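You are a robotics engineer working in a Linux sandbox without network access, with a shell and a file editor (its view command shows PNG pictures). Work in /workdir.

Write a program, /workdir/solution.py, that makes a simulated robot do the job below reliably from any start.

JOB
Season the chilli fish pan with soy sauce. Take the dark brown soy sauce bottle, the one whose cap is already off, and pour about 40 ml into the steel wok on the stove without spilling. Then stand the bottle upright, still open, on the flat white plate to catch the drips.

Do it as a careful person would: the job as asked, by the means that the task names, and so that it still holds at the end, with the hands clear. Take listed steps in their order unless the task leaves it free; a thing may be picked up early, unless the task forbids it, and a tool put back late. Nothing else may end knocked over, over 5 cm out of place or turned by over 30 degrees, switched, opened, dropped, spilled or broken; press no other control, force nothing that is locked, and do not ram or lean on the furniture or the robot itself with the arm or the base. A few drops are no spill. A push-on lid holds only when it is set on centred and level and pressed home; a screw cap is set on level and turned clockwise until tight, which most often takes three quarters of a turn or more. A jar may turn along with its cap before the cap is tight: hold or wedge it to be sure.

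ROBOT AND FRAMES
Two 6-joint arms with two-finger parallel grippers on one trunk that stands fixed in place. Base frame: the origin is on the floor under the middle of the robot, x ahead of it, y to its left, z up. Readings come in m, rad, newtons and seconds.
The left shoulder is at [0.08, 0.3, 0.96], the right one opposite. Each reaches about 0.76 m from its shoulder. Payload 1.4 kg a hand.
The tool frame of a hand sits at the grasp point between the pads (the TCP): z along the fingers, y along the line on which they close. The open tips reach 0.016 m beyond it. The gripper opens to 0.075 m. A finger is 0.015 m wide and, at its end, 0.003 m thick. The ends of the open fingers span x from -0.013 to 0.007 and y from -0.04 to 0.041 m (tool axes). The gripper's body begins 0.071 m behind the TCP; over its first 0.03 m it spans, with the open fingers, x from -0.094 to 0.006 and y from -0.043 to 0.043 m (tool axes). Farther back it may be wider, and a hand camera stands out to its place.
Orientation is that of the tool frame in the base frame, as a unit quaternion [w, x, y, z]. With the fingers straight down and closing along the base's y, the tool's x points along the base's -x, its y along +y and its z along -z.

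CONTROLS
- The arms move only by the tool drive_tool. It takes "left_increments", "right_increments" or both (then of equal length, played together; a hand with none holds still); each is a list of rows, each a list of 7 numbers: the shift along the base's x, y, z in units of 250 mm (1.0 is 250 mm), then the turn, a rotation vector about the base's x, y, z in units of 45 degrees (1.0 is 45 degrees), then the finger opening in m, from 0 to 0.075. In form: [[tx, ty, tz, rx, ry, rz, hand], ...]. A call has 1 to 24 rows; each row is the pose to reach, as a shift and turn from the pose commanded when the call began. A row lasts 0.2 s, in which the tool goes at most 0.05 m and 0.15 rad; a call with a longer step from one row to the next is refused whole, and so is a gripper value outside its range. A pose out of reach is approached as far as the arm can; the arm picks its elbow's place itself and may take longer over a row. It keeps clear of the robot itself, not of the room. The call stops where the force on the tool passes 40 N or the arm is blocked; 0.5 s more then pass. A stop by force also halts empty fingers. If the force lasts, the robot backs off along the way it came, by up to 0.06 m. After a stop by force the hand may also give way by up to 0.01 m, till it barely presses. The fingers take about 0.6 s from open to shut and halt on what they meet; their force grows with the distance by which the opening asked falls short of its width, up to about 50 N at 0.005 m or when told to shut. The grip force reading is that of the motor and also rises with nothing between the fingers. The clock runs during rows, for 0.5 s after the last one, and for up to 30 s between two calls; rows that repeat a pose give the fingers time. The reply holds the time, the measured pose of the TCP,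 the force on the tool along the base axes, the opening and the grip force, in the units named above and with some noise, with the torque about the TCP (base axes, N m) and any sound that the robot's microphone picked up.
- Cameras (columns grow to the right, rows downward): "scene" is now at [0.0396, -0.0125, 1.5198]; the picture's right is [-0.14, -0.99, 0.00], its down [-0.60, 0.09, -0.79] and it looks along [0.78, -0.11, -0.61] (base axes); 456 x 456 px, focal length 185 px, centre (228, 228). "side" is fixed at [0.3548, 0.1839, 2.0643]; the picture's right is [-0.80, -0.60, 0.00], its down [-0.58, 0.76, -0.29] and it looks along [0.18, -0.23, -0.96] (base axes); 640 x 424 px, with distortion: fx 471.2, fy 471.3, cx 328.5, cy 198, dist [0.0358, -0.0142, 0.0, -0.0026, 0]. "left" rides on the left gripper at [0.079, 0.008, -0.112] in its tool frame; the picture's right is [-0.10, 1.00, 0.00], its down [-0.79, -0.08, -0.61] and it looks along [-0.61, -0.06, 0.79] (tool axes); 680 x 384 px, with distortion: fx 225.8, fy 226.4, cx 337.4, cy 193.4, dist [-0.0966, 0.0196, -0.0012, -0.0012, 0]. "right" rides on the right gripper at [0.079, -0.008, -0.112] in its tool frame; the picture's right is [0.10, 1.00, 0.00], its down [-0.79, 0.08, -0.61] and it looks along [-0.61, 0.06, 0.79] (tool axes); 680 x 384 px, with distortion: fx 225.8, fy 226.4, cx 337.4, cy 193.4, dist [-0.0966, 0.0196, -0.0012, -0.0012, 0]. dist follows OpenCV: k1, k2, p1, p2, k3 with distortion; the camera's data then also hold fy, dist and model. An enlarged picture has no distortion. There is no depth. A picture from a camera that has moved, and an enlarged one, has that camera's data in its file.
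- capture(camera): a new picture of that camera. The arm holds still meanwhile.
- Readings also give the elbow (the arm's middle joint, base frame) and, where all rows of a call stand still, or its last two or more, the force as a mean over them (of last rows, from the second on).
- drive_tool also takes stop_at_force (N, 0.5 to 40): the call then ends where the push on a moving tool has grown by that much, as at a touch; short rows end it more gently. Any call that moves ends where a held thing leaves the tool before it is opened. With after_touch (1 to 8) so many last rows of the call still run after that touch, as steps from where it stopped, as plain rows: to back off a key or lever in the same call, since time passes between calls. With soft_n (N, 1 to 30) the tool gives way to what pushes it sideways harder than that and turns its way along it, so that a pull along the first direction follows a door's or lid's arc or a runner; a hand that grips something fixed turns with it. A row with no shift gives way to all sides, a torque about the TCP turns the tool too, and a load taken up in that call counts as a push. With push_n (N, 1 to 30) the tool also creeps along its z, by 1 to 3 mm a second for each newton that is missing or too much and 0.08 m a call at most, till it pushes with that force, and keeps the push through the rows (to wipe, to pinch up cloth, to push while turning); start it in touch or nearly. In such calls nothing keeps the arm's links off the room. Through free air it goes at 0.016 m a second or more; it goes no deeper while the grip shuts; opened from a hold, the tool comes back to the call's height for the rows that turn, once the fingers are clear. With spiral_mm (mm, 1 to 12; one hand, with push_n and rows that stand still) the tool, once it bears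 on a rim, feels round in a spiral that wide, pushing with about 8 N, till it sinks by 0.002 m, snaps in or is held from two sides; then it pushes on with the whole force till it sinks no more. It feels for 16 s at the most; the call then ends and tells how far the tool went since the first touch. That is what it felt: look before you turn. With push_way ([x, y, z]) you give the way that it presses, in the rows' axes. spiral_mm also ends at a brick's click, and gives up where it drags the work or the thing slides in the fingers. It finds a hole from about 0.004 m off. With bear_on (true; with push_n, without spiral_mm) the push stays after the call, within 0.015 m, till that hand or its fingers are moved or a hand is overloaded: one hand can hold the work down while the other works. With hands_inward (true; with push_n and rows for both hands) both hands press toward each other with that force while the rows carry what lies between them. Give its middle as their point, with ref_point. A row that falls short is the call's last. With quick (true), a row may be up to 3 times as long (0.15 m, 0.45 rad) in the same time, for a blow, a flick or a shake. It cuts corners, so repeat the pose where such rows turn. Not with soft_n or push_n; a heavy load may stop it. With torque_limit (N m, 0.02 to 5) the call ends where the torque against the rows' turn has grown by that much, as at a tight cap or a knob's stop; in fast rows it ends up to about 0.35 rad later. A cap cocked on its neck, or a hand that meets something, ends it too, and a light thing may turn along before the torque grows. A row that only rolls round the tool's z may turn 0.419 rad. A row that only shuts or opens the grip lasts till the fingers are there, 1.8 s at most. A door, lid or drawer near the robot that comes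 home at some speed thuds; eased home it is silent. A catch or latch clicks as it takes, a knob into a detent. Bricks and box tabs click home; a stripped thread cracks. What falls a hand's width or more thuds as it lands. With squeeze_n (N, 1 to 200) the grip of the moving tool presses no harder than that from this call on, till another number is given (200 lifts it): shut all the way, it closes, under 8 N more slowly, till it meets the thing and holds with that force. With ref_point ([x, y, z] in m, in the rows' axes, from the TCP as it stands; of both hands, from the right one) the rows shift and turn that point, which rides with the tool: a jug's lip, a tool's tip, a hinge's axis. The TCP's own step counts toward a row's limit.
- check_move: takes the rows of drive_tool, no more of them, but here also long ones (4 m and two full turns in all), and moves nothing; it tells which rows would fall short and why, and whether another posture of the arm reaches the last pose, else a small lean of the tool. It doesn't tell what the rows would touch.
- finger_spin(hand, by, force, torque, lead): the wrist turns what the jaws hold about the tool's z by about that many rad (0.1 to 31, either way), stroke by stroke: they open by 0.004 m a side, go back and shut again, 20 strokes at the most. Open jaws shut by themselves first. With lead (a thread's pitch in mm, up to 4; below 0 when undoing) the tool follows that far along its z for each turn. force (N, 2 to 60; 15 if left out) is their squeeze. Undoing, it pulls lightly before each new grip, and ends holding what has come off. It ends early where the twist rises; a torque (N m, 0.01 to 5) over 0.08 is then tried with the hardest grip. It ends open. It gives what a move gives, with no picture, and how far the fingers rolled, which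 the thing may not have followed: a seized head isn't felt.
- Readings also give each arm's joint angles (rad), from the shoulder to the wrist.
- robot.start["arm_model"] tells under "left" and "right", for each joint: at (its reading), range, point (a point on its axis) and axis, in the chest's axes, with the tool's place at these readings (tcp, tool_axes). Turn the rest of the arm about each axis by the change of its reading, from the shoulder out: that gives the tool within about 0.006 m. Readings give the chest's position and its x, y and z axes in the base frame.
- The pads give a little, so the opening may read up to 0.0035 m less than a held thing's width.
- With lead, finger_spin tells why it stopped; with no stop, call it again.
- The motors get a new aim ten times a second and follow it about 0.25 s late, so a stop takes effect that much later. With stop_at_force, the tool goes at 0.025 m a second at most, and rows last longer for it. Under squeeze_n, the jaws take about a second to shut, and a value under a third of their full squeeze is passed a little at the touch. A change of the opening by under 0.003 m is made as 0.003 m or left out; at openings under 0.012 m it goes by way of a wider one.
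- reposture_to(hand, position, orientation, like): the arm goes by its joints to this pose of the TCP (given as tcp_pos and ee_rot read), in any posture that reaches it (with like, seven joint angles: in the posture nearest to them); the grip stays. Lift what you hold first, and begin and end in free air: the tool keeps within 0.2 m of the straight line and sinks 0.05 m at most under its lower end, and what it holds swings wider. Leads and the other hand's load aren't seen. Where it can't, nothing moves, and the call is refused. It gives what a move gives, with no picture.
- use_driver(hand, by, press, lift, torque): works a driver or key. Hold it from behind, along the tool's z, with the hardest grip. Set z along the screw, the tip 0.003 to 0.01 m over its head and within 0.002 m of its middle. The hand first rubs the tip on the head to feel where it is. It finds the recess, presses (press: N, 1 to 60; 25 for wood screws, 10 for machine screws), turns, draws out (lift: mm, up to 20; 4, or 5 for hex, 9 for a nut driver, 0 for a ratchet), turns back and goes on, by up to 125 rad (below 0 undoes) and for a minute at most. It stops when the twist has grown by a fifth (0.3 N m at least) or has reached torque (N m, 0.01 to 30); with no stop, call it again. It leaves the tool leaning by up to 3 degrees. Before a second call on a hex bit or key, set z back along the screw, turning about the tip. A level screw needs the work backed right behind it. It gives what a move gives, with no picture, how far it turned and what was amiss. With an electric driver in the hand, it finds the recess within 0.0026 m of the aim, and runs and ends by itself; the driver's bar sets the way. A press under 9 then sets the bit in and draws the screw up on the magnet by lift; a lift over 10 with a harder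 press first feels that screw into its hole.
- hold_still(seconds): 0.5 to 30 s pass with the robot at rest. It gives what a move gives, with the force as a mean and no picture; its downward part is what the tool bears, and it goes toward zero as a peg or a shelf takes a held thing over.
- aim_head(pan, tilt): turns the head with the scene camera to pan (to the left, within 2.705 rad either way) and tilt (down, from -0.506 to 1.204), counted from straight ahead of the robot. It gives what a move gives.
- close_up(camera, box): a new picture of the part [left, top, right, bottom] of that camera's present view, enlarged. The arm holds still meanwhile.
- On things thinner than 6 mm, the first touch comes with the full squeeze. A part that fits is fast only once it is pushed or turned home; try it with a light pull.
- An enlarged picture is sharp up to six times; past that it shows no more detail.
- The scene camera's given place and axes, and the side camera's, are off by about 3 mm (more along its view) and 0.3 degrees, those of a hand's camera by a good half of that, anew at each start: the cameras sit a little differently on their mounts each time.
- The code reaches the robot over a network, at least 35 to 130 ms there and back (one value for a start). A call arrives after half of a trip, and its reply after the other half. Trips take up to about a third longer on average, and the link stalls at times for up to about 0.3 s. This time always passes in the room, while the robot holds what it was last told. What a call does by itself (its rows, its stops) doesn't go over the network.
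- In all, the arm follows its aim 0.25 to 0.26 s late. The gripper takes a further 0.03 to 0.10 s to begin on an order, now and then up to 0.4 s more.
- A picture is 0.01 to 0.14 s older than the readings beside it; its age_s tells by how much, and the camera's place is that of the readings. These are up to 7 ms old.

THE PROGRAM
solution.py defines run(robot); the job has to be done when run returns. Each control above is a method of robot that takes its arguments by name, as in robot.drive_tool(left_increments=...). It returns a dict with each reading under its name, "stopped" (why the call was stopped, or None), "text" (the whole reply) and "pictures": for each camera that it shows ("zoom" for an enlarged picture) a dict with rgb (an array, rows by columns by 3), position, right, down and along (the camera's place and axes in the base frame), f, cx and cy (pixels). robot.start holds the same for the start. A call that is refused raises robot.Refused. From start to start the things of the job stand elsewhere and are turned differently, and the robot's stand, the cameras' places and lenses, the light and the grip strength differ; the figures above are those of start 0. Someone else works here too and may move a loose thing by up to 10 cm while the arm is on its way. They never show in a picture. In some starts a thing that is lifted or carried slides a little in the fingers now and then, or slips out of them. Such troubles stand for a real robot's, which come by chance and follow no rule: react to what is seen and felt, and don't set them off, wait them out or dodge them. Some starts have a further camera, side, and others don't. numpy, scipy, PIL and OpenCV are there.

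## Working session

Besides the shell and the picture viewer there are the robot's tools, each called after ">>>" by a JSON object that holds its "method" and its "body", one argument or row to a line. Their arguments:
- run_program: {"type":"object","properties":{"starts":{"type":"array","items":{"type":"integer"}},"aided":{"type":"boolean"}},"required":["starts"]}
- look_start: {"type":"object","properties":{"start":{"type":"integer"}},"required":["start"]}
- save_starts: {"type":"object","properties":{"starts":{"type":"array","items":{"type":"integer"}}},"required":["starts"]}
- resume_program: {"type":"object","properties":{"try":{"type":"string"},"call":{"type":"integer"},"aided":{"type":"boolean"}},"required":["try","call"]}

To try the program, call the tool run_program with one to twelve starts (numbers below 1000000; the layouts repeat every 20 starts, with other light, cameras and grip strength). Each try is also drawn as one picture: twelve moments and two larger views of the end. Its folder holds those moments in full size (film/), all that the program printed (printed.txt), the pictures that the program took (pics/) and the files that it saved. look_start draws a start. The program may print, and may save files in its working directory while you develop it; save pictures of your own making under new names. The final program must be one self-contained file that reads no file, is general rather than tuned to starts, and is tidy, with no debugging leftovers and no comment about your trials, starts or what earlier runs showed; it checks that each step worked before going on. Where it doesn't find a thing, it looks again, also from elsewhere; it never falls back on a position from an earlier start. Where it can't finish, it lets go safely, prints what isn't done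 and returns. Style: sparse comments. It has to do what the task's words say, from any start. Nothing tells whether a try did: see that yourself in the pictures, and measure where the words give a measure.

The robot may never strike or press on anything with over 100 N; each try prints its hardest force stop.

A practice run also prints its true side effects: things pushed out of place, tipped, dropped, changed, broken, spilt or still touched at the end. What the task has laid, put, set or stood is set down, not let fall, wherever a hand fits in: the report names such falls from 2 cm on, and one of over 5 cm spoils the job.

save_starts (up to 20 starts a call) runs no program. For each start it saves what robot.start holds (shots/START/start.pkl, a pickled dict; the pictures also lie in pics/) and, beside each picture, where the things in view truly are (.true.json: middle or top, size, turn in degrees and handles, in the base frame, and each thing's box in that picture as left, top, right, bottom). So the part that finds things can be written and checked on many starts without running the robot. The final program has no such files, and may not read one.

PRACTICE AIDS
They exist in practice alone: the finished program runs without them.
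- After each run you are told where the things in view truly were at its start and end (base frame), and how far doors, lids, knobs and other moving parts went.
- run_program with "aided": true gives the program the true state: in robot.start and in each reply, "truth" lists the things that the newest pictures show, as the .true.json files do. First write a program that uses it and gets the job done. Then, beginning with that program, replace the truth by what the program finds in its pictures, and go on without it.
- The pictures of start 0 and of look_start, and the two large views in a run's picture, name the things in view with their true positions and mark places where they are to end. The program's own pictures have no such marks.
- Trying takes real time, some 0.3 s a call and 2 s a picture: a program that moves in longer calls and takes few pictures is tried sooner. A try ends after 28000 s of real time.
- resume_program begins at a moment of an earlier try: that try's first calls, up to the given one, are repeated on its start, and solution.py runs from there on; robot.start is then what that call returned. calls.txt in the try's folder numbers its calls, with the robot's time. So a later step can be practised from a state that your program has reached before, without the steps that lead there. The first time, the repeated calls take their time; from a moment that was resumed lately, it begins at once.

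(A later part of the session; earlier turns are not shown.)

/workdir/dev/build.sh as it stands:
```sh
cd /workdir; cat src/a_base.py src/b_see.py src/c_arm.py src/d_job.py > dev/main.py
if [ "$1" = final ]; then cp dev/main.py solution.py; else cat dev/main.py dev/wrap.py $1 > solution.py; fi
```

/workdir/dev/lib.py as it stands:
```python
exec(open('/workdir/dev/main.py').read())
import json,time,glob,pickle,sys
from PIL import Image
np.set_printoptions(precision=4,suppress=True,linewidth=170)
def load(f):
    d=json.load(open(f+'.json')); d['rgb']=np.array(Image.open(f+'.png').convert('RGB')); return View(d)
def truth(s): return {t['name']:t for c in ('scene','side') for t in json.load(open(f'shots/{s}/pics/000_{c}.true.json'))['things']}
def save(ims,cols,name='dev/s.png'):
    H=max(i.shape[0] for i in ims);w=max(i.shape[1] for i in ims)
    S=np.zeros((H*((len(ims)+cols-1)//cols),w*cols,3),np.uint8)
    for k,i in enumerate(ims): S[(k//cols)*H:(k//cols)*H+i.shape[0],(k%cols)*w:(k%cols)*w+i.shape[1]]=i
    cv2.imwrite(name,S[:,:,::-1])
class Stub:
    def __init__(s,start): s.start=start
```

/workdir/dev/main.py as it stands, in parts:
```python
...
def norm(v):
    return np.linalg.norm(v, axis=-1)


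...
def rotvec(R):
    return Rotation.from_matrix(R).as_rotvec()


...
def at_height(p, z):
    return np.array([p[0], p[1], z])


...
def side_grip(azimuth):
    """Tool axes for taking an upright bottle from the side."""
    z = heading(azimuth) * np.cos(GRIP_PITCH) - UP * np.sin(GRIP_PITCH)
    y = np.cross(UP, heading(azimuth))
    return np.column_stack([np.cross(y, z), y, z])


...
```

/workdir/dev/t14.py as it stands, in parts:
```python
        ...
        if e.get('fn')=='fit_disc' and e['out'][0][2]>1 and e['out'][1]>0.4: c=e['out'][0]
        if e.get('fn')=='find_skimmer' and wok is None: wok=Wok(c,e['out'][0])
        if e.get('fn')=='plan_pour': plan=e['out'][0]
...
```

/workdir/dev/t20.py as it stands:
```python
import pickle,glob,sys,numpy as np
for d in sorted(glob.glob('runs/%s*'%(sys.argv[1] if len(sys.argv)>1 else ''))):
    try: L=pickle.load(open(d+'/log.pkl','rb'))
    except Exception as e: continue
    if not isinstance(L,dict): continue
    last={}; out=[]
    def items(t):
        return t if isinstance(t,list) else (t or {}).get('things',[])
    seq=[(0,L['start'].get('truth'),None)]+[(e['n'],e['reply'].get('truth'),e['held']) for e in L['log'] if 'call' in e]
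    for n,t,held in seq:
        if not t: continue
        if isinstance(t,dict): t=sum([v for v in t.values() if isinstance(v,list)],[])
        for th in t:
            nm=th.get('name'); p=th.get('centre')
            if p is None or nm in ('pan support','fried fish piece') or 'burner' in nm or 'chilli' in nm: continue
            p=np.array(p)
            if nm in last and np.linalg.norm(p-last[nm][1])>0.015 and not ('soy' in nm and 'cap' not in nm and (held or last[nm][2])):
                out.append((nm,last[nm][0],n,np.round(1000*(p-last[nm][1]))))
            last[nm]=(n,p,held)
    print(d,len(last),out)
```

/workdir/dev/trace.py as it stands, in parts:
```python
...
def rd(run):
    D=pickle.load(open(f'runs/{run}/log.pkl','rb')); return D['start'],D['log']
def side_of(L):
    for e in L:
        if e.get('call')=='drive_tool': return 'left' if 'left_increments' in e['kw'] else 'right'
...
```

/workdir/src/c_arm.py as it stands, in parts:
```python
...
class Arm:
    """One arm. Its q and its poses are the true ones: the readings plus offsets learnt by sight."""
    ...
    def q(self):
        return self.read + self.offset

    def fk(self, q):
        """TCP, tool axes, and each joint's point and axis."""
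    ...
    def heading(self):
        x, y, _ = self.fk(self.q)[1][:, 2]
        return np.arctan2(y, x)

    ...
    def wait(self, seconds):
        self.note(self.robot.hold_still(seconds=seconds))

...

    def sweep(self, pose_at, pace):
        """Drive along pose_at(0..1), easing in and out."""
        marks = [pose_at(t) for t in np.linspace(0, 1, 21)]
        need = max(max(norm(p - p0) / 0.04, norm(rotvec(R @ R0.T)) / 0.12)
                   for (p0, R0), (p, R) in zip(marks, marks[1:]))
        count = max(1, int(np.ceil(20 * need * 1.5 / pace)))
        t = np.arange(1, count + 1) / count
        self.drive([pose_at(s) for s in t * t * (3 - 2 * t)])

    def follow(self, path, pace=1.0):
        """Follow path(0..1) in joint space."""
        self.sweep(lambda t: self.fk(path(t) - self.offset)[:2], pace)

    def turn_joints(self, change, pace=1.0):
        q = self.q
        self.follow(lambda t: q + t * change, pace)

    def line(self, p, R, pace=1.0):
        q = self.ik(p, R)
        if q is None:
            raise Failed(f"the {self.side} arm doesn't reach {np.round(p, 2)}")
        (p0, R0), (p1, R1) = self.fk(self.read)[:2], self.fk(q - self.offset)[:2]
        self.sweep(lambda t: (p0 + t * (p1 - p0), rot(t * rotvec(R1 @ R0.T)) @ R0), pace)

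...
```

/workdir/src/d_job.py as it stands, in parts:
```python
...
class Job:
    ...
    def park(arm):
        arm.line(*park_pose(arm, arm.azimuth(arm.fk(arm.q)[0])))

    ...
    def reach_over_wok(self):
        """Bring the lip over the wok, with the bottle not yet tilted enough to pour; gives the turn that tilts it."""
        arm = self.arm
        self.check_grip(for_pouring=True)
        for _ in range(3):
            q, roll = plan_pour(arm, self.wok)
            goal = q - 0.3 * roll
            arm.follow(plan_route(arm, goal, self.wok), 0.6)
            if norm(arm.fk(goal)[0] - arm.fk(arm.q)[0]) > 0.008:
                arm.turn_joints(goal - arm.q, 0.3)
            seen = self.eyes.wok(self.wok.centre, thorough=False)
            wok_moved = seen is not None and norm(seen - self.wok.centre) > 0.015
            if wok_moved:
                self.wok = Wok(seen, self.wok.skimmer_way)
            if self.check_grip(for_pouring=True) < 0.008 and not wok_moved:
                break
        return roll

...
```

View /workdir/runs/013_start46/film.png

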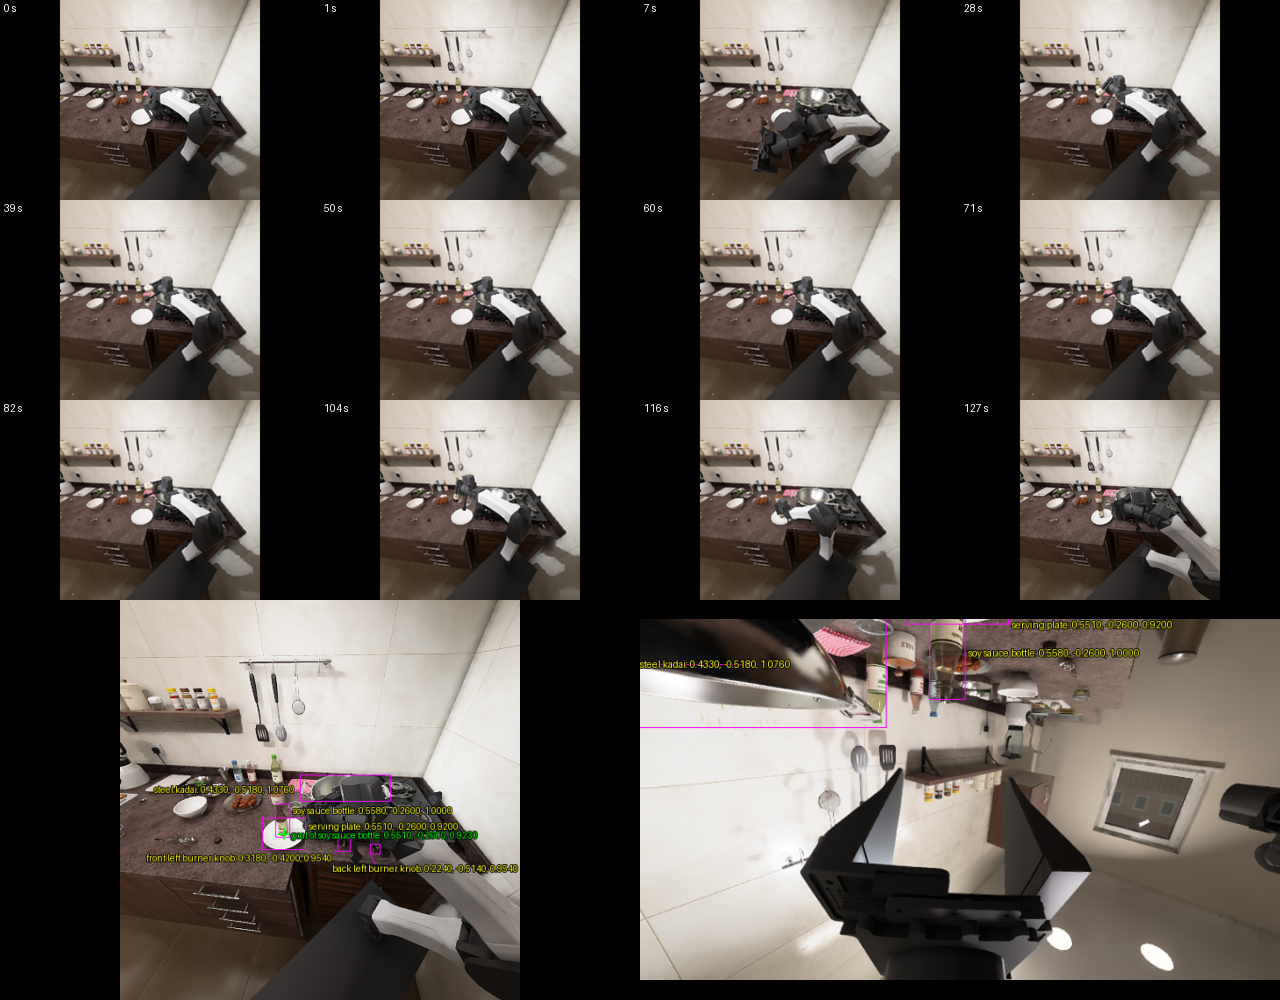

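```bash
cd /workdir && sed -i "s/wok=Wok(c,e\['out'\]\[0\])/wok=Wok(c,e['out'])/" dev/t14.py && python dev/t14.py 013; python dev/t20.py 013 | cut -c1-200; sh dev/build.sh final; md5sum solution.py; python -c "
import ast;ast.parse(open('/workdir/solution.py').read())"; awk 'length>120' solution.py; grep -c "pickle\|open(" solution.py
```

```text
013_start37 clear est 37 true 39 lip z 1230..1234 r 87..87 tcp-plan z [-7 -7 -7 -6 -2  3  2]
013_start40 clear est -28 true -8 lip z 1178..1199 r 102..107 tcp-plan z [-65 -37 -39 -39 -35 -35 -32]
013_start46 clear est 30 true 34 lip z 1225..1230 r 87..89 tcp-plan z [-14 -14 -13 -11  -8   0   0]
013_start47 clear est 31 true 34 lip z 1230..1234 r 82..83 tcp-plan z [-13 -13 -12 -11  -7   2   0]
013_start56 clear est 29 true 28 lip z 1224..1230 r 90..90 tcp-plan z [-15 -15 -13 -10  -6   0   0]
runs/013_start37 11 []
runs/013_start40 12 []
runs/013_start46 13 []
runs/013_start47 14 []
runs/013_start56 14 []
6ab130e5b9536e19a3c5c69730a1c029  solution.py
0
```

```bash
cd /workdir && python dev/trace.py 013_start40 20 60 | cut -c1-170; cat dev/t14.py; python - <<'E'
import pickle,numpy as np
np.set_printoptions(precision=3,suppress=True,linewidth=170)
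L=pickle.load(open('/workdir/runs/013_start40/log.pkl','rb'))['log']
for e in L:
    if e.get('fn')=='plan_pour': print('plan',e['n'],e['out'][0])
    if e.get('call')=='drive_tool' and 20<e['n']<50: print(e['n'],np.array(e['reply']['left_joint angles'])[[0,1,3,4,5,6]]+e['offset'][:6],e['offset'][:6],e['reply']['left_ft_force'])
E
```

```text
21 t17.9 pick_up.close_in.line n3 d[ 36 -17 -11] p[404 111 986] Fz-1.8 g74.9 
23 t19.8 pick_up.grasp.fingers n5 d[0 0 0] p[406 110 987] Fz-0.6 g48.6 
25 t22.6 <module>.pick_up.line n11 d[ -1   1 141] p[ 407  111 1114] foot z1036.2 tilt 2.1 Fz-8.0 g48.6 
   26 true-est [-4.  3.  1.] tilt 2 2.1
27 t28.7 pour.reach_over_wok n24 d[260 -47 109] p[ 677   58 1224] foot z1187.8 tilt 62.6 Fz-7.8 g48.6 
28 t30.9 pour.reach_over_wok n8 d[ 17 -36 -17] p[ 692   25 1234] foot z1207.0 tilt 70.0 Fz-4.2 g48.6 
29 t32.2 pour.reach_over_wok.turn_joints n4 d[  1  -2 -29] p[ 700   18 1154] foot z1126.5 tilt 69.7 Fz3.5 g48.6 
   30 fit_disc [array([ 0.729, -0.113,  1.116]), np.float64(0.5)]
   31 true-est [-9.  8. 32.] tilt 70 69.7
   31 find_bottle [array([0.073, 0.001, 0.027]), array([-0.925, -0.008, -0.379])]
   33 find_bottle [array([0.072, 0.001, 0.027]), array([-0.921, -0.005, -0.389])]
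  34 t34.2 tilt 70.2 (71) ml None run
35 t35.8 pour.tilt_to.turn_joints n2 d[0 1 2] p[ 697   21 1180] foot z1155.6 tilt 71.7 Fz0.6 g48.6 
   37 find_bottle [array([0.073, 0.   , 0.027]), array([-0.923, -0.004, -0.385])]
  38 t37.2 tilt 71.7 (72) ml 108.2 run
39 t38.8 pour.tilt_to.turn_joints n2 d[0 1 2] p[ 696   22 1177] foot z1155.1 tilt 73.9 Fz-9.0 g48.6 
  42 t40.2 tilt 74.0 (74) ml 108.3 run
  46 t43.3 tilt 77.5 (78) ml 107.0 pour
  50 t46.0 tilt 78.4 (79) ml 106.1 pour
  54 t48.8 tilt 79.8 (80) ml 107.1 pour
  58 t51.5 tilt 80.7 (81) ml 106.9 pour
offset [-0.1  0.1  0.7  3.6  0.2 -0.3] [18. -2. -6.]
exec(open('dev/trace.py').read().split("if __name__")[0])
import os
for run in sorted(r for r in os.listdir('runs') if r.startswith(tuple(sys.argv[1:]))):
    st,L=rd(run); side=side_of(L); arm=Arm(Stub(st),side); out=[]; d=np.zeros(3); wok=None; plan=None
    T={t['name']:t for t in st['truth']} if st.get('truth') else {}
    for e in L:
        if e.get('fn')=='fit_disc' and e['out'][0][2]>1 and e['out'][1]>0.4: c=e['out'][0]
        if e.get('fn')=='find_skimmer' and wok is None: wok=Wok(c,e['out'])
        if e.get('fn')=='plan_pour': plan=e['out'][0]
        if 'call' not in e: continue
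        r=e['reply']
        if e['offset'] is not None: arm.offset=e['offset'][:6]; arm.shift=e['offset'][6:] if len(e['offset'])>6 else np.zeros(3)
        if side+'_joint angles' in r: arm.read=np.array(r[side+'_joint angles'])[arm.used]
        arm.held=e['held']
        if arm.held and e['call']=='capture' and 'pour' in e['stack']:
            f,a=arm.placed(arm.held); 
            if a[2]>0.6: continue
            if bt(r): d=bt(r)['centre']-f-0.084*a
            lip=f+d+BOTTLE_H*a; tc=np.array(T['steel kadai']['centre']) if 'steel kadai' in T else wok.centre
            out.append((np.degrees(angle_between(a,UP)),wok.clearance(arm.balls(arm.q)).min()*1000,wok.clearance(arm.balls(arm.q)+np.r_[d,0]).min()*1000,lip[2]*1000,norm((lip-tc)[:2])*1000,(arm.fk(arm.q)[0]-arm.fk(plan)[0])[2]*1000))
    o=np.array(out)
    if len(o): P=o[o[:,0]>82]; print(run,'clear est %.0f true %.0f'%(o[:,1].min(),o[:,2].min()),'lip z %.0f..%.0f r %.0f..%.0f'%((P[:,3].min(),P[:,3].max(),P[:,4].min(),P[:,4].max()) if len(P) else (0,)*4),'tcp-plan z',o[:,5].round().astype(int)[[0,1,2,3,5,-4,-1]])
21 [ 0.526 -0.338  2.513 -0.235  1.59   0.017] [-0.001  0.002  0.015  0.062  0.003 -0.011] [-3.5, 0.6, -1.8]
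23 [ 0.526 -0.337  2.509 -0.235  1.591  0.021] [-0.001  0.002  0.013  0.063  0.004 -0.005] [-3.6, 1.1, -0.6]
25 [ 0.523 -0.359  1.978  0.36   1.589  0.021] [-0.001  0.002  0.013  0.063  0.004 -0.005] [-3.8, 1.4, -8.0]
plan 26 [ 0.558  0.823  0.605  0.17   1.902 -1.485]
27 [ 0.5    0.679  0.711  0.257  1.809 -1.057] [-0.001  0.002  0.013  0.063  0.004 -0.005] [-8.7, 5.4, -7.8]
28 [ 0.544  0.89   0.392  0.276  1.844 -1.185] [-0.001  0.002  0.013  0.063  0.004 -0.005] [-7.8, 4.5, -4.2]
29 [ 0.559  0.878  0.608  0.239  1.898 -1.183] [-0.001  0.002  0.013  0.063  0.004 -0.005] [14.3, -9.0, 3.5]
35 [ 0.558  0.852  0.606  0.206  1.898 -1.218] [-0.001  0.002  0.013  0.063  0.004 -0.005] [6.4, -3.7, 0.6]
39 [ 0.558  0.85   0.615  0.218  1.898 -1.262] [-0.001  0.002  0.013  0.063  0.004 -0.005] [-12.2, 7.9, -9.0]
43 [ 0.559  0.852  0.605  0.22   1.898 -1.328] [-0.001  0.002  0.013  0.063  0.004 -0.005] [0.5, 0.1, -0.1]
47 [ 0.559  0.85   0.608  0.217  1.899 -1.345] [-0.001  0.002  0.013  0.063  0.004 -0.005] [-3.3, 1.5, -3.7]
```

```bash
cd /workdir && python - <<'E'
import pickle,numpy as np
np.set_printoptions(precision=3,suppress=True,linewidth=170)
for run in ('013_start40','009_start20','008_start0'):
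  L=pickle.load(open(f'/workdir/runs/{run}/log.pkl','rb'))['log']; print(run)
  for e in L:
    if 'call' in e and ('reach_over_wok' in e['stack'] or ('pour' in e['stack'] and e['n']<37)):
        r=e['reply']
        if 'left_tcp_pos' in r: print(e['n'],e['call'][:5],len(e['kw'].get('left_increments',[])),r['clock'],np.array(r['left_tcp_pos']),np.array(r['left_joint angles'])[[0,1,3,4,5,6]],r['left_ft_force'],r['text'].split('\n')[0][:110] if e['call']=='drive_tool' else '')
E
```

```text
013_start40
27 drive 24 28.7 [0.658 0.058 1.251] [ 0.501  0.677  0.698  0.194  1.805 -1.052] [-8.7, 5.4, -7.8] clock: 28.7
28 drive 8 30.9 [0.672 0.027 1.261] [ 0.545  0.888  0.379  0.213  1.84  -1.18 ] [-7.8, 4.5, -4.2] clock: 30.9
29 drive 4 32.2 [0.682 0.017 1.179] [ 0.56   0.876  0.595  0.176  1.894 -1.178] [14.3, -9.0, 3.5] clock: 32.2
32 hold_ 0 34.2 [0.679 0.019 1.207] [ 0.562  0.859  0.583  0.127  1.895 -1.185] [11.4, -7.2, 5.5] 
35 drive 2 35.8 [0.678 0.021 1.206] [ 0.559  0.85   0.593  0.143  1.894 -1.213] [6.4, -3.7, 0.6] clock: 35.8
36 hold_ 0 37.2 [0.678 0.02  1.206] [ 0.56   0.852  0.592  0.143  1.895 -1.213] [2.3, -1.3, -0.3] 
009_start20
24 drive 24 25.4 [0.66  0.034 1.254] [ 0.534  0.738  0.62   0.173  1.806 -1.08 ] [-11.9, 7.7, -8.9] clock: 25.4
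25 drive 5 26.9 [0.678 0.023 1.229] [ 0.541  0.859  0.503  0.188  1.826 -1.162] [-10.0, 6.2, -8.1] clock: 26.9
28 hold_ 0 28.5 [0.676 0.024 1.238] [ 0.541  0.864  0.473  0.194  1.826 -1.162] [-6.6, 4.9, -4.5] 
31 drive 2 29.6 [0.68  0.023 1.229] [ 0.543  0.876  0.482  0.194  1.829 -1.21 ] [5.3, -3.1, 1.6] clock: 29.6
32 hold_ 0 30.9 [0.68  0.023 1.229] [ 0.543  0.874  0.482  0.194  1.829 -1.21 ] [5.2, -2.8, 0.8] 
35 drive 2 32.0 [0.68  0.023 1.23 ] [ 0.543  0.873  0.489  0.19   1.827 -1.251] [-0.8, 0.4, -2.6] clock: 32.0
36 hold_ 0 33.4 [0.68  0.023 1.23 ] [ 0.543  0.873  0.489  0.19   1.827 -1.251] [-0.9, -0.5, -2.5] 
008_start0
24 drive 24 25.6 [0.665 0.05  1.245] [ 0.513  0.71   0.698  0.141  1.82  -1.122] [-12.6, 7.1, -9.2] clock: 25.6
25 drive 5 27.1 [0.677 0.033 1.235] [ 0.534  0.824  0.567  0.147  1.843 -1.218] [-7.4, 4.8, -6.5] clock: 27.1
26 drive 3 28.3 [0.682 0.028 1.208] [ 0.552  0.845  0.618  0.098  1.911 -1.222] [9.4, -5.0, 2.0] clock: 28.3
29 hold_ 0 29.9 [0.682 0.028 1.208] [ 0.552  0.845  0.618  0.098  1.911 -1.222] [8.6, -5.2, 1.3] 
32 drive 2 31.0 [0.679 0.03  1.216] [ 0.553  0.833  0.63   0.087  1.915 -1.267] [11.8, -8.6, 3.2] clock: 31.0
33 hold_ 0 32.3 [0.679 0.03  1.215] [ 0.553  0.833  0.63   0.087  1.915 -1.267] [8.3, -4.8, 2.7] 
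36 drive 2 33.6 [0.678 0.031 1.222] [ 0.553  0.827  0.625  0.087  1.913 -1.309] [8.8, -4.3, 0.6] clock: 33.6
```

```bash
cd /workdir && python - <<'E'
def sub(p,a,b):
    s=open(p).read(); assert a in s,a; open(p,'w').write(s.replace(a,b))
p='src/c_arm.py'
sub(p,'''    def sweep(self, pose_at, pace):
        """Drive along pose_at(0..1), easing in and out."""
        marks = [pose_at(t) for t in np.linspace(0, 1, 21)]
        need = max(max(norm(p - p0) / 0.04, norm(rotvec(R @ R0.T)) / 0.12)
                   for (p0, R0), (p, R) in zip(marks, marks[1:]))
''','''    def sweep(self, pose_at, pace, joint_step=0.0):
        """Drive along pose_at(0..1), easing in and out."""
        marks = [pose_at(t) for t in np.linspace(0, 1, 21)]
        need = max(max(norm(p - p0) / 0.04, norm(rotvec(R @ R0.T)) / 0.12, joint_step / 0.12)
                   for (p0, R0), (p, R) in zip(marks, marks[1:]))
''')
sub(p,'''        self.sweep(lambda t: self.fk(path(t) - self.offset)[:2], pace)
''','''        steps = np.diff([path(t) for t in np.linspace(0, 1, 21)], axis=0)
        self.sweep(lambda t: self.fk(path(t) - self.offset)[:2], pace, np.abs(steps).max())
''')
sub(p,'''    def line(self, p, R, pace=1.0):
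''','''    def settle_at(self, goal):
        """Let the soft joints come to rest, and edge them toward the goal; the hand may stay a little high."""
        for _ in range(4):
            self.wait(0.8)
            error = self.fk(goal)[0] - self.fk(self.q)[0]
            if norm(error[:2]) < 0.008 and -0.02 < error[2] < 0.007:
                return
            self.turn_joints(0.6 * (goal - self.q), 0.15)

    def line(self, p, R, pace=1.0):
''')
sub('src/d_job.py','''            if norm(arm.fk(goal)[0] - arm.fk(arm.q)[0]) > 0.008:
                arm.turn_joints(goal - arm.q, 0.3)
''','''            arm.settle_at(goal)
''')
E
sh dev/build.sh; cat > dev/t27.py <<'E'
exec(open('dev/trace.py').read().split("if __name__")[0])
import os
for run in sorted(r for r in os.listdir('runs') if r.startswith(tuple(sys.argv[1:]))):
    st,L=rd(run); side=side_of(L); arm=Arm(Stub(st),side); o=[]
    for e in L:
        if e.get('fn')=='plan_pour': goal=e['out'][0]-0.3*e['out'][1]; o.append('plan q2 %.2f'%goal[2])
        if 'call' in e and 'reach_over_wok' in e['stack'] and e['call'] in('drive_tool','hold_still'):
            arm.offset=e['offset'][:6]; arm.shift=e['offset'][6:]; arm.read=np.array(e['reply'][side+'_joint angles'])[arm.used]
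            o.append('%s%s %s q2 %.2f'%(e['call'][0],len(e['kw'].get(side+'_increments',[])) or '',(1000*(arm.fk(arm.q)[0]-arm.fk(goal)[0])).round().astype(int),arm.q[2]))
    print(run,' | '.join(o))
E
```

```text
(no output)
```

>>> {"method": "run_program", "body": {
  "starts": [40,60,42],
  "aided": true
}}

```text
start 40: the program ran to its end; ended at 120 s after 150 calls; force stops 0; side effects: none; picture: runs/014_start40/film.png
truly, at the start (base frame, m): soy sauce bottle middle [0.402, 0.114, 0.994], turned -46.0 degrees; steel kadai middle [0.722, -0.11, 1.076], turned -89.0 degrees; serving plate middle [0.65, 0.15, 0.92], turned -90.0 degrees; back left burner knob middle [0.572, -0.255, 0.954], turned to 0.0 degrees (shut 0.0, open 170.0); back right burner knob middle [0.572, -0.388, 0.954], turned to 0.0 degrees (shut 0.0, open 170.0); front left burner knob middle [0.572, -0.122, 0.954], turned to 0.0 degrees (shut 0.0, open 170.0); bottle cap middle [0.55, 0.45, 0.918], turned -90.0 degrees; front right burner knob middle [0.572, -0.521, 0.954], turned to 0.0 degrees (shut 0.0, open 170.0); igniter button middle [0.59, -0.057, 0.951], slid to -0.0 (shut 0.0, open 0.006); top drawer unit drawer middle [0.612, 0.385, 0.779], slid to 0.0 (shut 0.0, open 0.475); pan support middle [0.717, -0.425, 1.012], turned -41.0 degrees; small burner head middle [0.717, -0.425, 1.008], turned -40.0 degrees; steel skimmer middle [0.658, -0.165, 1.103], turned -142.0 degrees; tablespoon middle [0.53, 0.65, 0.919], turned -90.0 degrees; pan support middle [0.722, -0.11, 1.012], turned -43.0 degrees; second drawer unit drawer middle [0.612, 0.385, 0.635], slid to 0.0 (shut 0.0, open 0.475)
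truly, at the end (base frame, m): soy sauce bottle middle [0.656, 0.147, 1.0], turned -31.0 degrees; steel kadai middle [0.722, -0.11, 1.076], turned -89.0 degrees; serving plate middle [0.65, 0.15, 0.92], turned -90.0 degrees; back left burner knob middle [0.572, -0.255, 0.954], turned to 0.0 degrees (shut 0.0, open 170.0); back right burner knob middle [0.572, -0.388, 0.954], turned to 0.0 degrees (shut 0.0, open 170.0); front left burner knob middle [0.572, -0.122, 0.954], turned to 0.0 degrees (shut 0.0, open 170.0); front right burner knob middle [0.572, -0.521, 0.954], turned to 0.0 degrees (shut 0.0, open 170.0); igniter button middle [0.59, -0.057, 0.951], slid to -0.0 (shut 0.0, open 0.006); pan support middle [0.717, -0.425, 1.012], turned -41.0 degrees; small burner head middle [0.717, -0.425, 1.008], turned -40.0 degrees; steel skimmer middle [0.658, -0.165, 1.103], turned -142.0 degrees; pan support middle [0.722, -0.11, 1.012], turned -43.0 degrees; large burner head middle [0.722, -0.11, 1.008], turned -15.0 degrees; bottle cap middle [0.55, 0.45, 0.918], turned -90.0 degrees
truly, parts that move: back left burner knob turns from 0 (shut) to 170 (open) degrees: 0 at the start, 0 to 0 on the way, 0 at the end; back right burner knob turns from 0 (shut) to 170 (open) degrees: 0 at the start, 0 to 0 on the way, 0 at the end; front left burner knob turns from 0 (shut) to 170 (open) degrees: 0 at the start, 0 to 0 on the way, 0 at the end; front right burner knob turns from 0 (shut) to 170 (open) degrees: 0 at the start, 0 to 0 on the way, 0 at the end; igniter button slides from 0 (shut) to 6 (open) mm: -0 at the start, -0 to -0 on the way, -0 at the end; top drawer unit drawer slides from 0 (shut) to 475 (open) mm: 0 at the start, 0 to 0 on the way, 0 at the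 end; second drawer unit drawer slides from 0 (shut) to 475 (open) mm: 0 at the start, 0 to 0 on the way, 0 at the end
Poured 37 of 108 ml.
Done: the bottle stands open on the plate.

start 60: the program ran to its end; ended at 127 s after 152 calls; force stops 0; side effects: none; picture: runs/014_start60/film.png
truly, at the start (base frame, m): soy sauce bottle middle [0.402, 0.114, 0.994], turned -46.0 degrees; steel kadai middle [0.722, -0.11, 1.076], turned -89.0 degrees; serving plate middle [0.65, 0.15, 0.92], turned -90.0 degrees; back left burner knob middle [0.572, -0.255, 0.954], turned to 0.0 degrees (shut 0.0, open 170.0); back right burner knob middle [0.572, -0.388, 0.954], turned to 0.0 degrees (shut 0.0, open 170.0); front left burner knob middle [0.572, -0.122, 0.954], turned to 0.0 degrees (shut 0.0, open 170.0); bottle cap middle [0.55, 0.45, 0.918], turned -90.0 degrees; front right burner knob middle [0.572, -0.521, 0.954], turned to 0.0 degrees (shut 0.0, open 170.0); igniter button middle [0.59, -0.057, 0.951], slid to -0.0 (shut 0.0, open 0.006); top drawer unit drawer middle [0.612, 0.385, 0.779], slid to 0.0 (shut 0.0, open 0.475); pan support middle [0.717, -0.425, 1.012], turned -41.0 degrees; small burner head middle [0.717, -0.425, 1.008], turned -40.0 degrees; steel skimmer middle [0.658, -0.165, 1.103], turned -142.0 degrees; tablespoon middle [0.53, 0.65, 0.919], turned -90.0 degrees; pan support middle [0.722, -0.11, 1.012], turned -43.0 degrees; second drawer unit drawer middle [0.612, 0.385, 0.635], slid to 0.0 (shut 0.0, open 0.475)
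truly, at the end (base frame, m): soy sauce bottle middle [0.655, 0.148, 1.0], turned -33.0 degrees; steel kadai middle [0.722, -0.11, 1.076], turned -89.0 degrees; serving plate middle [0.65, 0.15, 0.92], turned -90.0 degrees; back left burner knob middle [0.572, -0.255, 0.954], turned to 0.0 degrees (shut 0.0, open 170.0); back right burner knob middle [0.572, -0.388, 0.954], turned to 0.0 degrees (shut 0.0, open 170.0); front left burner knob middle [0.572, -0.122, 0.954], turned to 0.0 degrees (shut 0.0, open 170.0); front right burner knob middle [0.572, -0.521, 0.954], turned to 0.0 degrees (shut 0.0, open 170.0); igniter button middle [0.59, -0.057, 0.951], slid to -0.0 (shut 0.0, open 0.006); pan support middle [0.717, -0.425, 1.012], turned -41.0 degrees; small burner head middle [0.717, -0.425, 1.008], turned -40.0 degrees; steel skimmer middle [0.658, -0.165, 1.103], turned -142.0 degrees; pan support middle [0.722, -0.11, 1.012], turned -43.0 degrees; large burner head middle [0.722, -0.11, 1.008], turned -15.0 degrees; bottle cap middle [0.55, 0.45, 0.918], turned -90.0 degrees
truly, parts that move: back left burner knob turns from 0 (shut) to 170 (open) degrees: 0 at the start, 0 to 0 on the way, 0 at the end; back right burner knob turns from 0 (shut) to 170 (open) degrees: 0 at the start, 0 to 0 on the way, 0 at the end; front left burner knob turns from 0 (shut) to 170 (open) degrees: 0 at the start, 0 to 0 on the way, 0 at the end; front right burner knob turns from 0 (shut) to 170 (open) degrees: 0 at the start, 0 to 0 on the way, 0 at the end; igniter button slides from 0 (shut) to 6 (open) mm: -0 at the start, -0 to -0 on the way, -0 at the end; top drawer unit drawer slides from 0 (shut) to 475 (open) mm: 0 at the start, 0 to 0 on the way, 0 at the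 end; second drawer unit drawer slides from 0 (shut) to 475 (open) mm: 0 at the start, 0 to 0 on the way, 0 at the end
Poured 41 of 117 ml.
Done: the bottle stands open on the plate.

start 42: the program ran to its end; ended at 125 s after 149 calls; force stops 0; side effects: none; picture: runs/014_start42/film.png
truly, at the start (base frame, m): soy sauce bottle middle [0.406, 0.158, 0.994], turned 43.0 degrees; steel kadai middle [0.672, -0.16, 1.076], turned -89.0 degrees; serving plate middle [0.58, 0.139, 0.92], turned -171.0 degrees; back left burner knob middle [0.522, -0.305, 0.954], turned to 0.0 degrees (shut 0.0, open 170.0); front left burner knob middle [0.522, -0.172, 0.954], turned to 0.0 degrees (shut 0.0, open 170.0); back right burner knob middle [0.522, -0.438, 0.954], turned to 0.0 degrees (shut 0.0, open 170.0); tablespoon middle [0.48, 0.6, 0.919], turned -90.0 degrees; bottle cap middle [0.5, 0.4, 0.918], turned -90.0 degrees; igniter button middle [0.54, -0.107, 0.951], slid to -0.0 (shut 0.0, open 0.006); front right burner knob middle [0.522, -0.571, 0.954], turned to 0.0 degrees (shut 0.0, open 170.0); steel skimmer middle [0.608, -0.215, 1.103], turned -142.0 degrees; pan support middle [0.672, -0.16, 1.012], turned -43.0 degrees; large burner head middle [0.672, -0.16, 1.008], turned -15.0 degrees; pan support middle [0.667, -0.475, 1.012], turned -41.0 degrees; small burner head middle [0.667, -0.475, 1.008], turned -40.0 degrees; top drawer unit drawer middle [0.562, 0.335, 0.779], slid to 0.0 (shut 0.0, open 0.475)
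truly, at the end (base frame, m): soy sauce bottle middle [0.581, 0.142, 1.0], turned 49.0 degrees; steel kadai middle [0.672, -0.16, 1.076], turned -89.0 degrees; serving plate middle [0.58, 0.139, 0.92], turned -171.0 degrees; back left burner knob middle [0.522, -0.305, 0.954], turned to 0.0 degrees (shut 0.0, open 170.0); front left burner knob middle [0.522, -0.172, 0.954], turned to 0.0 degrees (shut 0.0, open 170.0); back right burner knob middle [0.522, -0.438, 0.954], turned to 0.0 degrees (shut 0.0, open 170.0); igniter button middle [0.54, -0.107, 0.951], slid to -0.0 (shut 0.0, open 0.006); front right burner knob middle [0.522, -0.571, 0.954], turned to 0.0 degrees (shut 0.0, open 170.0); steel skimmer middle [0.608, -0.215, 1.103], turned -142.0 degrees; pan support middle [0.672, -0.16, 1.012], turned -43.0 degrees; large burner head middle [0.672, -0.16, 1.008], turned -15.0 degrees; pan support middle [0.667, -0.475, 1.012], turned -41.0 degrees; small burner head middle [0.667, -0.475, 1.008], turned -40.0 degrees
truly, parts that move: back left burner knob turns from 0 (shut) to 170 (open) degrees: 0 at the start, 0 to 0 on the way, 0 at the end; front left burner knob turns from 0 (shut) to 170 (open) degrees: 0 at the start, 0 to 0 on the way, 0 at the end; back right burner knob turns from 0 (shut) to 170 (open) degrees: 0 at the start, 0 to 0 on the way, 0 at the end; igniter button slides from 0 (shut) to 6 (open) mm: -0 at the start, -0 to -0 on the way, -0 at the end; front right burner knob turns from 0 (shut) to 170 (open) degrees: 0 at the start, 0 to 0 on the way, 0 at the end; top drawer unit drawer slides from 0 (shut) to 475 (open) mm: 0 at the start, 0 to 0 on the way, 0 at the end
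Poured 39 of 88 ml.
Done: the bottle stands open on the plate.
```

```bash
cd /workdir && python dev/t27.py 014; python dev/t14.py 014
```

```text
014_start40 plan q2 0.61 | d24 [-12  38  14] q2 0.76 | d8 [ 4 -3 -2] q2 0.49 | h [ 4 -3  2] q2 0.48
014_start42 plan q2 0.61 | d24 [-14  28  13] q2 0.73 | d7 [4 0 5] q2 0.44 | h [4 0 5] q2 0.44
014_start60 plan q2 0.60 | d24 [-14  25  18] q2 0.73 | d7 [ 4 -2 -2] q2 0.52 | h [ 4 -2  0] q2 0.51
014_start40 clear est 23 true 19 lip z 1208..1231 r 109..118 tcp-plan z [-11 -11 -11  -6 -12  -2  -2]
014_start42 clear est 22 true 18 lip z 1207..1221 r 106..109 tcp-plan z [ -8 -14 -12  -7  -4  -1  -6]
014_start60 clear est 21 true 14 lip z 1200..1216 r 112..117 tcp-plan z [-13 -13 -17  -6  -3  -8 -11]
```

```bash
cd /workdir && cat > dev/x_reach.py <<'E'


def _run(robot):
    job=Job(robot); arm=job.arm=Arm(robot,'left'); job.park(arm)
    arm.line(at_height(arm.points[0]+0.53*heading(0.0),1.25),side_grip(0.0),0.6)
    print(arm.q.round(2))
    for k in range(5):
        r=robot.drive_tool(left_increments=[[0.012*i,0,0,0,0,0,0.075] for i in range(1,5)])
        print(r['stopped'],r['left_tcp_pos'],r['left_joint angles'][3],[l[:200] for l in r['text'].split('\n') if ':' not in l[:22]])
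    r=robot.drive_tool(left_increments=[[-0.012*i,0,0,0,0,0,0.075] for i in range(1,5)])
    print(r['stopped'],r['left_tcp_pos'],r['left_joint angles'][3])
E
sh dev/build.sh dev/x_reach.py
```

```text
(no output)
```

>>> {"method": "run_program", "body": {
  "starts": [9],
  "aided": true
}}

```text
start 9: the program ran to its end; ended at 18 s after 9 calls; force stops 0; side effects: none; picture: runs/015_start9/film.png
truly, at the start (base frame, m): soy sauce bottle middle [0.411, 0.205, 0.994], turned -75.0 degrees; steel kadai middle [0.672, -0.01, 1.076], turned -89.0 degrees; serving plate middle [0.584, 0.276, 0.92], turned 14.0 degrees; back right burner knob middle [0.522, -0.288, 0.954], turned to 0.0 degrees (shut 0.0, open 170.0); front right burner knob middle [0.522, -0.421, 0.954], turned to 0.0 degrees (shut 0.0, open 170.0); back left burner knob middle [0.522, -0.155, 0.954], turned to 0.0 degrees (shut 0.0, open 170.0); bottle cap middle [0.5, 0.55, 0.918], turned -90.0 degrees; front left burner knob middle [0.522, -0.022, 0.954], turned to 0.0 degrees (shut 0.0, open 170.0); tablespoon middle [0.48, 0.75, 0.919], turned -90.0 degrees; pan support middle [0.667, -0.325, 1.012], turned -41.0 degrees; small burner head middle [0.667, -0.325, 1.008], turned -40.0 degrees; top drawer unit drawer middle [0.562, 0.485, 0.779], slid to 0.0 (shut 0.0, open 0.475); igniter button middle [0.54, 0.043, 0.951], slid to -0.0 (shut 0.0, open 0.006); steel skimmer middle [0.608, -0.065, 1.103], turned -142.0 degrees
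truly, at the end (base frame, m): soy sauce bottle middle [0.411, 0.205, 0.994], turned -75.0 degrees; steel kadai middle [0.672, -0.01, 1.076], turned -89.0 degrees; serving plate middle [0.584, 0.276, 0.92], turned 14.0 degrees; back right burner knob middle [0.522, -0.288, 0.954], turned to 0.0 degrees (shut 0.0, open 170.0); front right burner knob middle [0.522, -0.421, 0.954], turned to 0.0 degrees (shut 0.0, open 170.0); back left burner knob middle [0.522, -0.155, 0.954], turned to 0.0 degrees (shut 0.0, open 170.0); chopped garlic bowl middle [0.755, 0.245, 0.929], turned -90.0 degrees; salt pot lid middle [0.825, 0.365, 0.984], turned -90.0 degrees; front left burner knob middle [0.522, -0.022, 0.954], turned to 0.0 degrees (shut 0.0, open 170.0); salt pot middle [0.825, 0.365, 0.941], turned -82.0 degrees; igniter button middle [0.54, 0.043, 0.951], slid to -0.0 (shut 0.0, open 0.006); steel skimmer middle [0.608, -0.065, 1.103], turned -142.0 degrees; pan support middle [0.667, -0.325, 1.012], turned -41.0 degrees; large burner head middle [0.672, -0.01, 1.008], turned -15.0 degrees; small burner head middle [0.667, -0.325, 1.008], turned -40.0 degrees; pan support middle [0.672, -0.01, 1.012], turned -43.0 degrees
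truly, parts that move: back right burner knob turns from 0 (shut) to 170 (open) degrees: 0 at the start, 0 to 0 on the way, 0 at the end; front right burner knob turns from 0 (shut) to 170 (open) degrees: 0 at the start, 0 to 0 on the way, 0 at the end; back left burner knob turns from 0 (shut) to 170 (open) degrees: 0 at the start, 0 to 0 on the way, 0 at the end; front left burner knob turns from 0 (shut) to 170 (open) degrees: 0 at the start, 0 to 0 on the way, 0 at the end; top drawer unit drawer slides from 0 (shut) to 475 (open) mm: 0 at the start, 0 to 0 on the way, 0 at the end; igniter button slides from 0 (shut) to 6 (open) mm: -0 at the start, -0 to -0 on the way, -0 at the end
[-0.    0.5   0.48  0.93  1.58  0.01]
None [0.6008, 0.3021, 1.2375] 0.269 ['left hand out of reach, approached as far as the arm can: row 4 (row 4: the arm is stretched; short by 0.005 m and 0.0 rad)', "left joints allow a turn about the tool's z of: [2.094, -2.094]"]
None [0.6018, 0.3018, 1.2416] 0.283 ['left hand out of reach, approached as far as the arm can: row 2 (row 2: the arm is stretched; short by 0.004 m and 0.0 rad)', "left joints allow a turn about the tool's z of: [2.094, -2.094]"]
None [0.6058, 0.3016, 1.2309] 0.239 ['left hand out of reach, approached as far as the arm can: row 2 (row 2: the arm is stretched; short by 0.003 m and 0.0 rad)', "left joints allow a turn about the tool's z of: [2.094, -2.094]"]
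None [0.6111, 0.3017, 1.2259] 0.269 ['left hand out of reach, approached as far as the arm can: row 2 (row 2: the arm is stretched; short by 0.005 m and 0.0 rad)', "left joints allow a turn about the tool's z of: [0.349, -0.349]"]
None [0.6103, 0.3016, 1.2286] 0.241 ['left hand out of reach, approached as far as the arm can: row 2 (row 2: the arm is stretched; short by 0.004 m and 0.0 rad)', "left joints allow a turn about the tool's z of: [2.094, -2.094]"]
None [0.5957, 0.3018, 1.2361] 0.585
```

```bash
cd /workdir && sh dev/build.sh final; md5sum solution.py; tail -12 solution.py; awk 'length>120' solution.py
```

```text
45632cb8bd30625f37bde0aa32e59c71  solution.py
                print(f"Trouble in standing the bottle down: {trouble}.")


def run(robot):
    job = Job(robot)
    try:
        job.run()
        print("Done: the bottle stands open on the plate.")
    except (Failed, robot.Refused) as trouble:
        job.give_up()
        print(f"Not done: {trouble}. Poured {job.poured:.0f} of {DOSE_ML:.0f} ml;",
              "the bottle is on the plate." if job.on_plate else "the bottle is not on the plate.")
```

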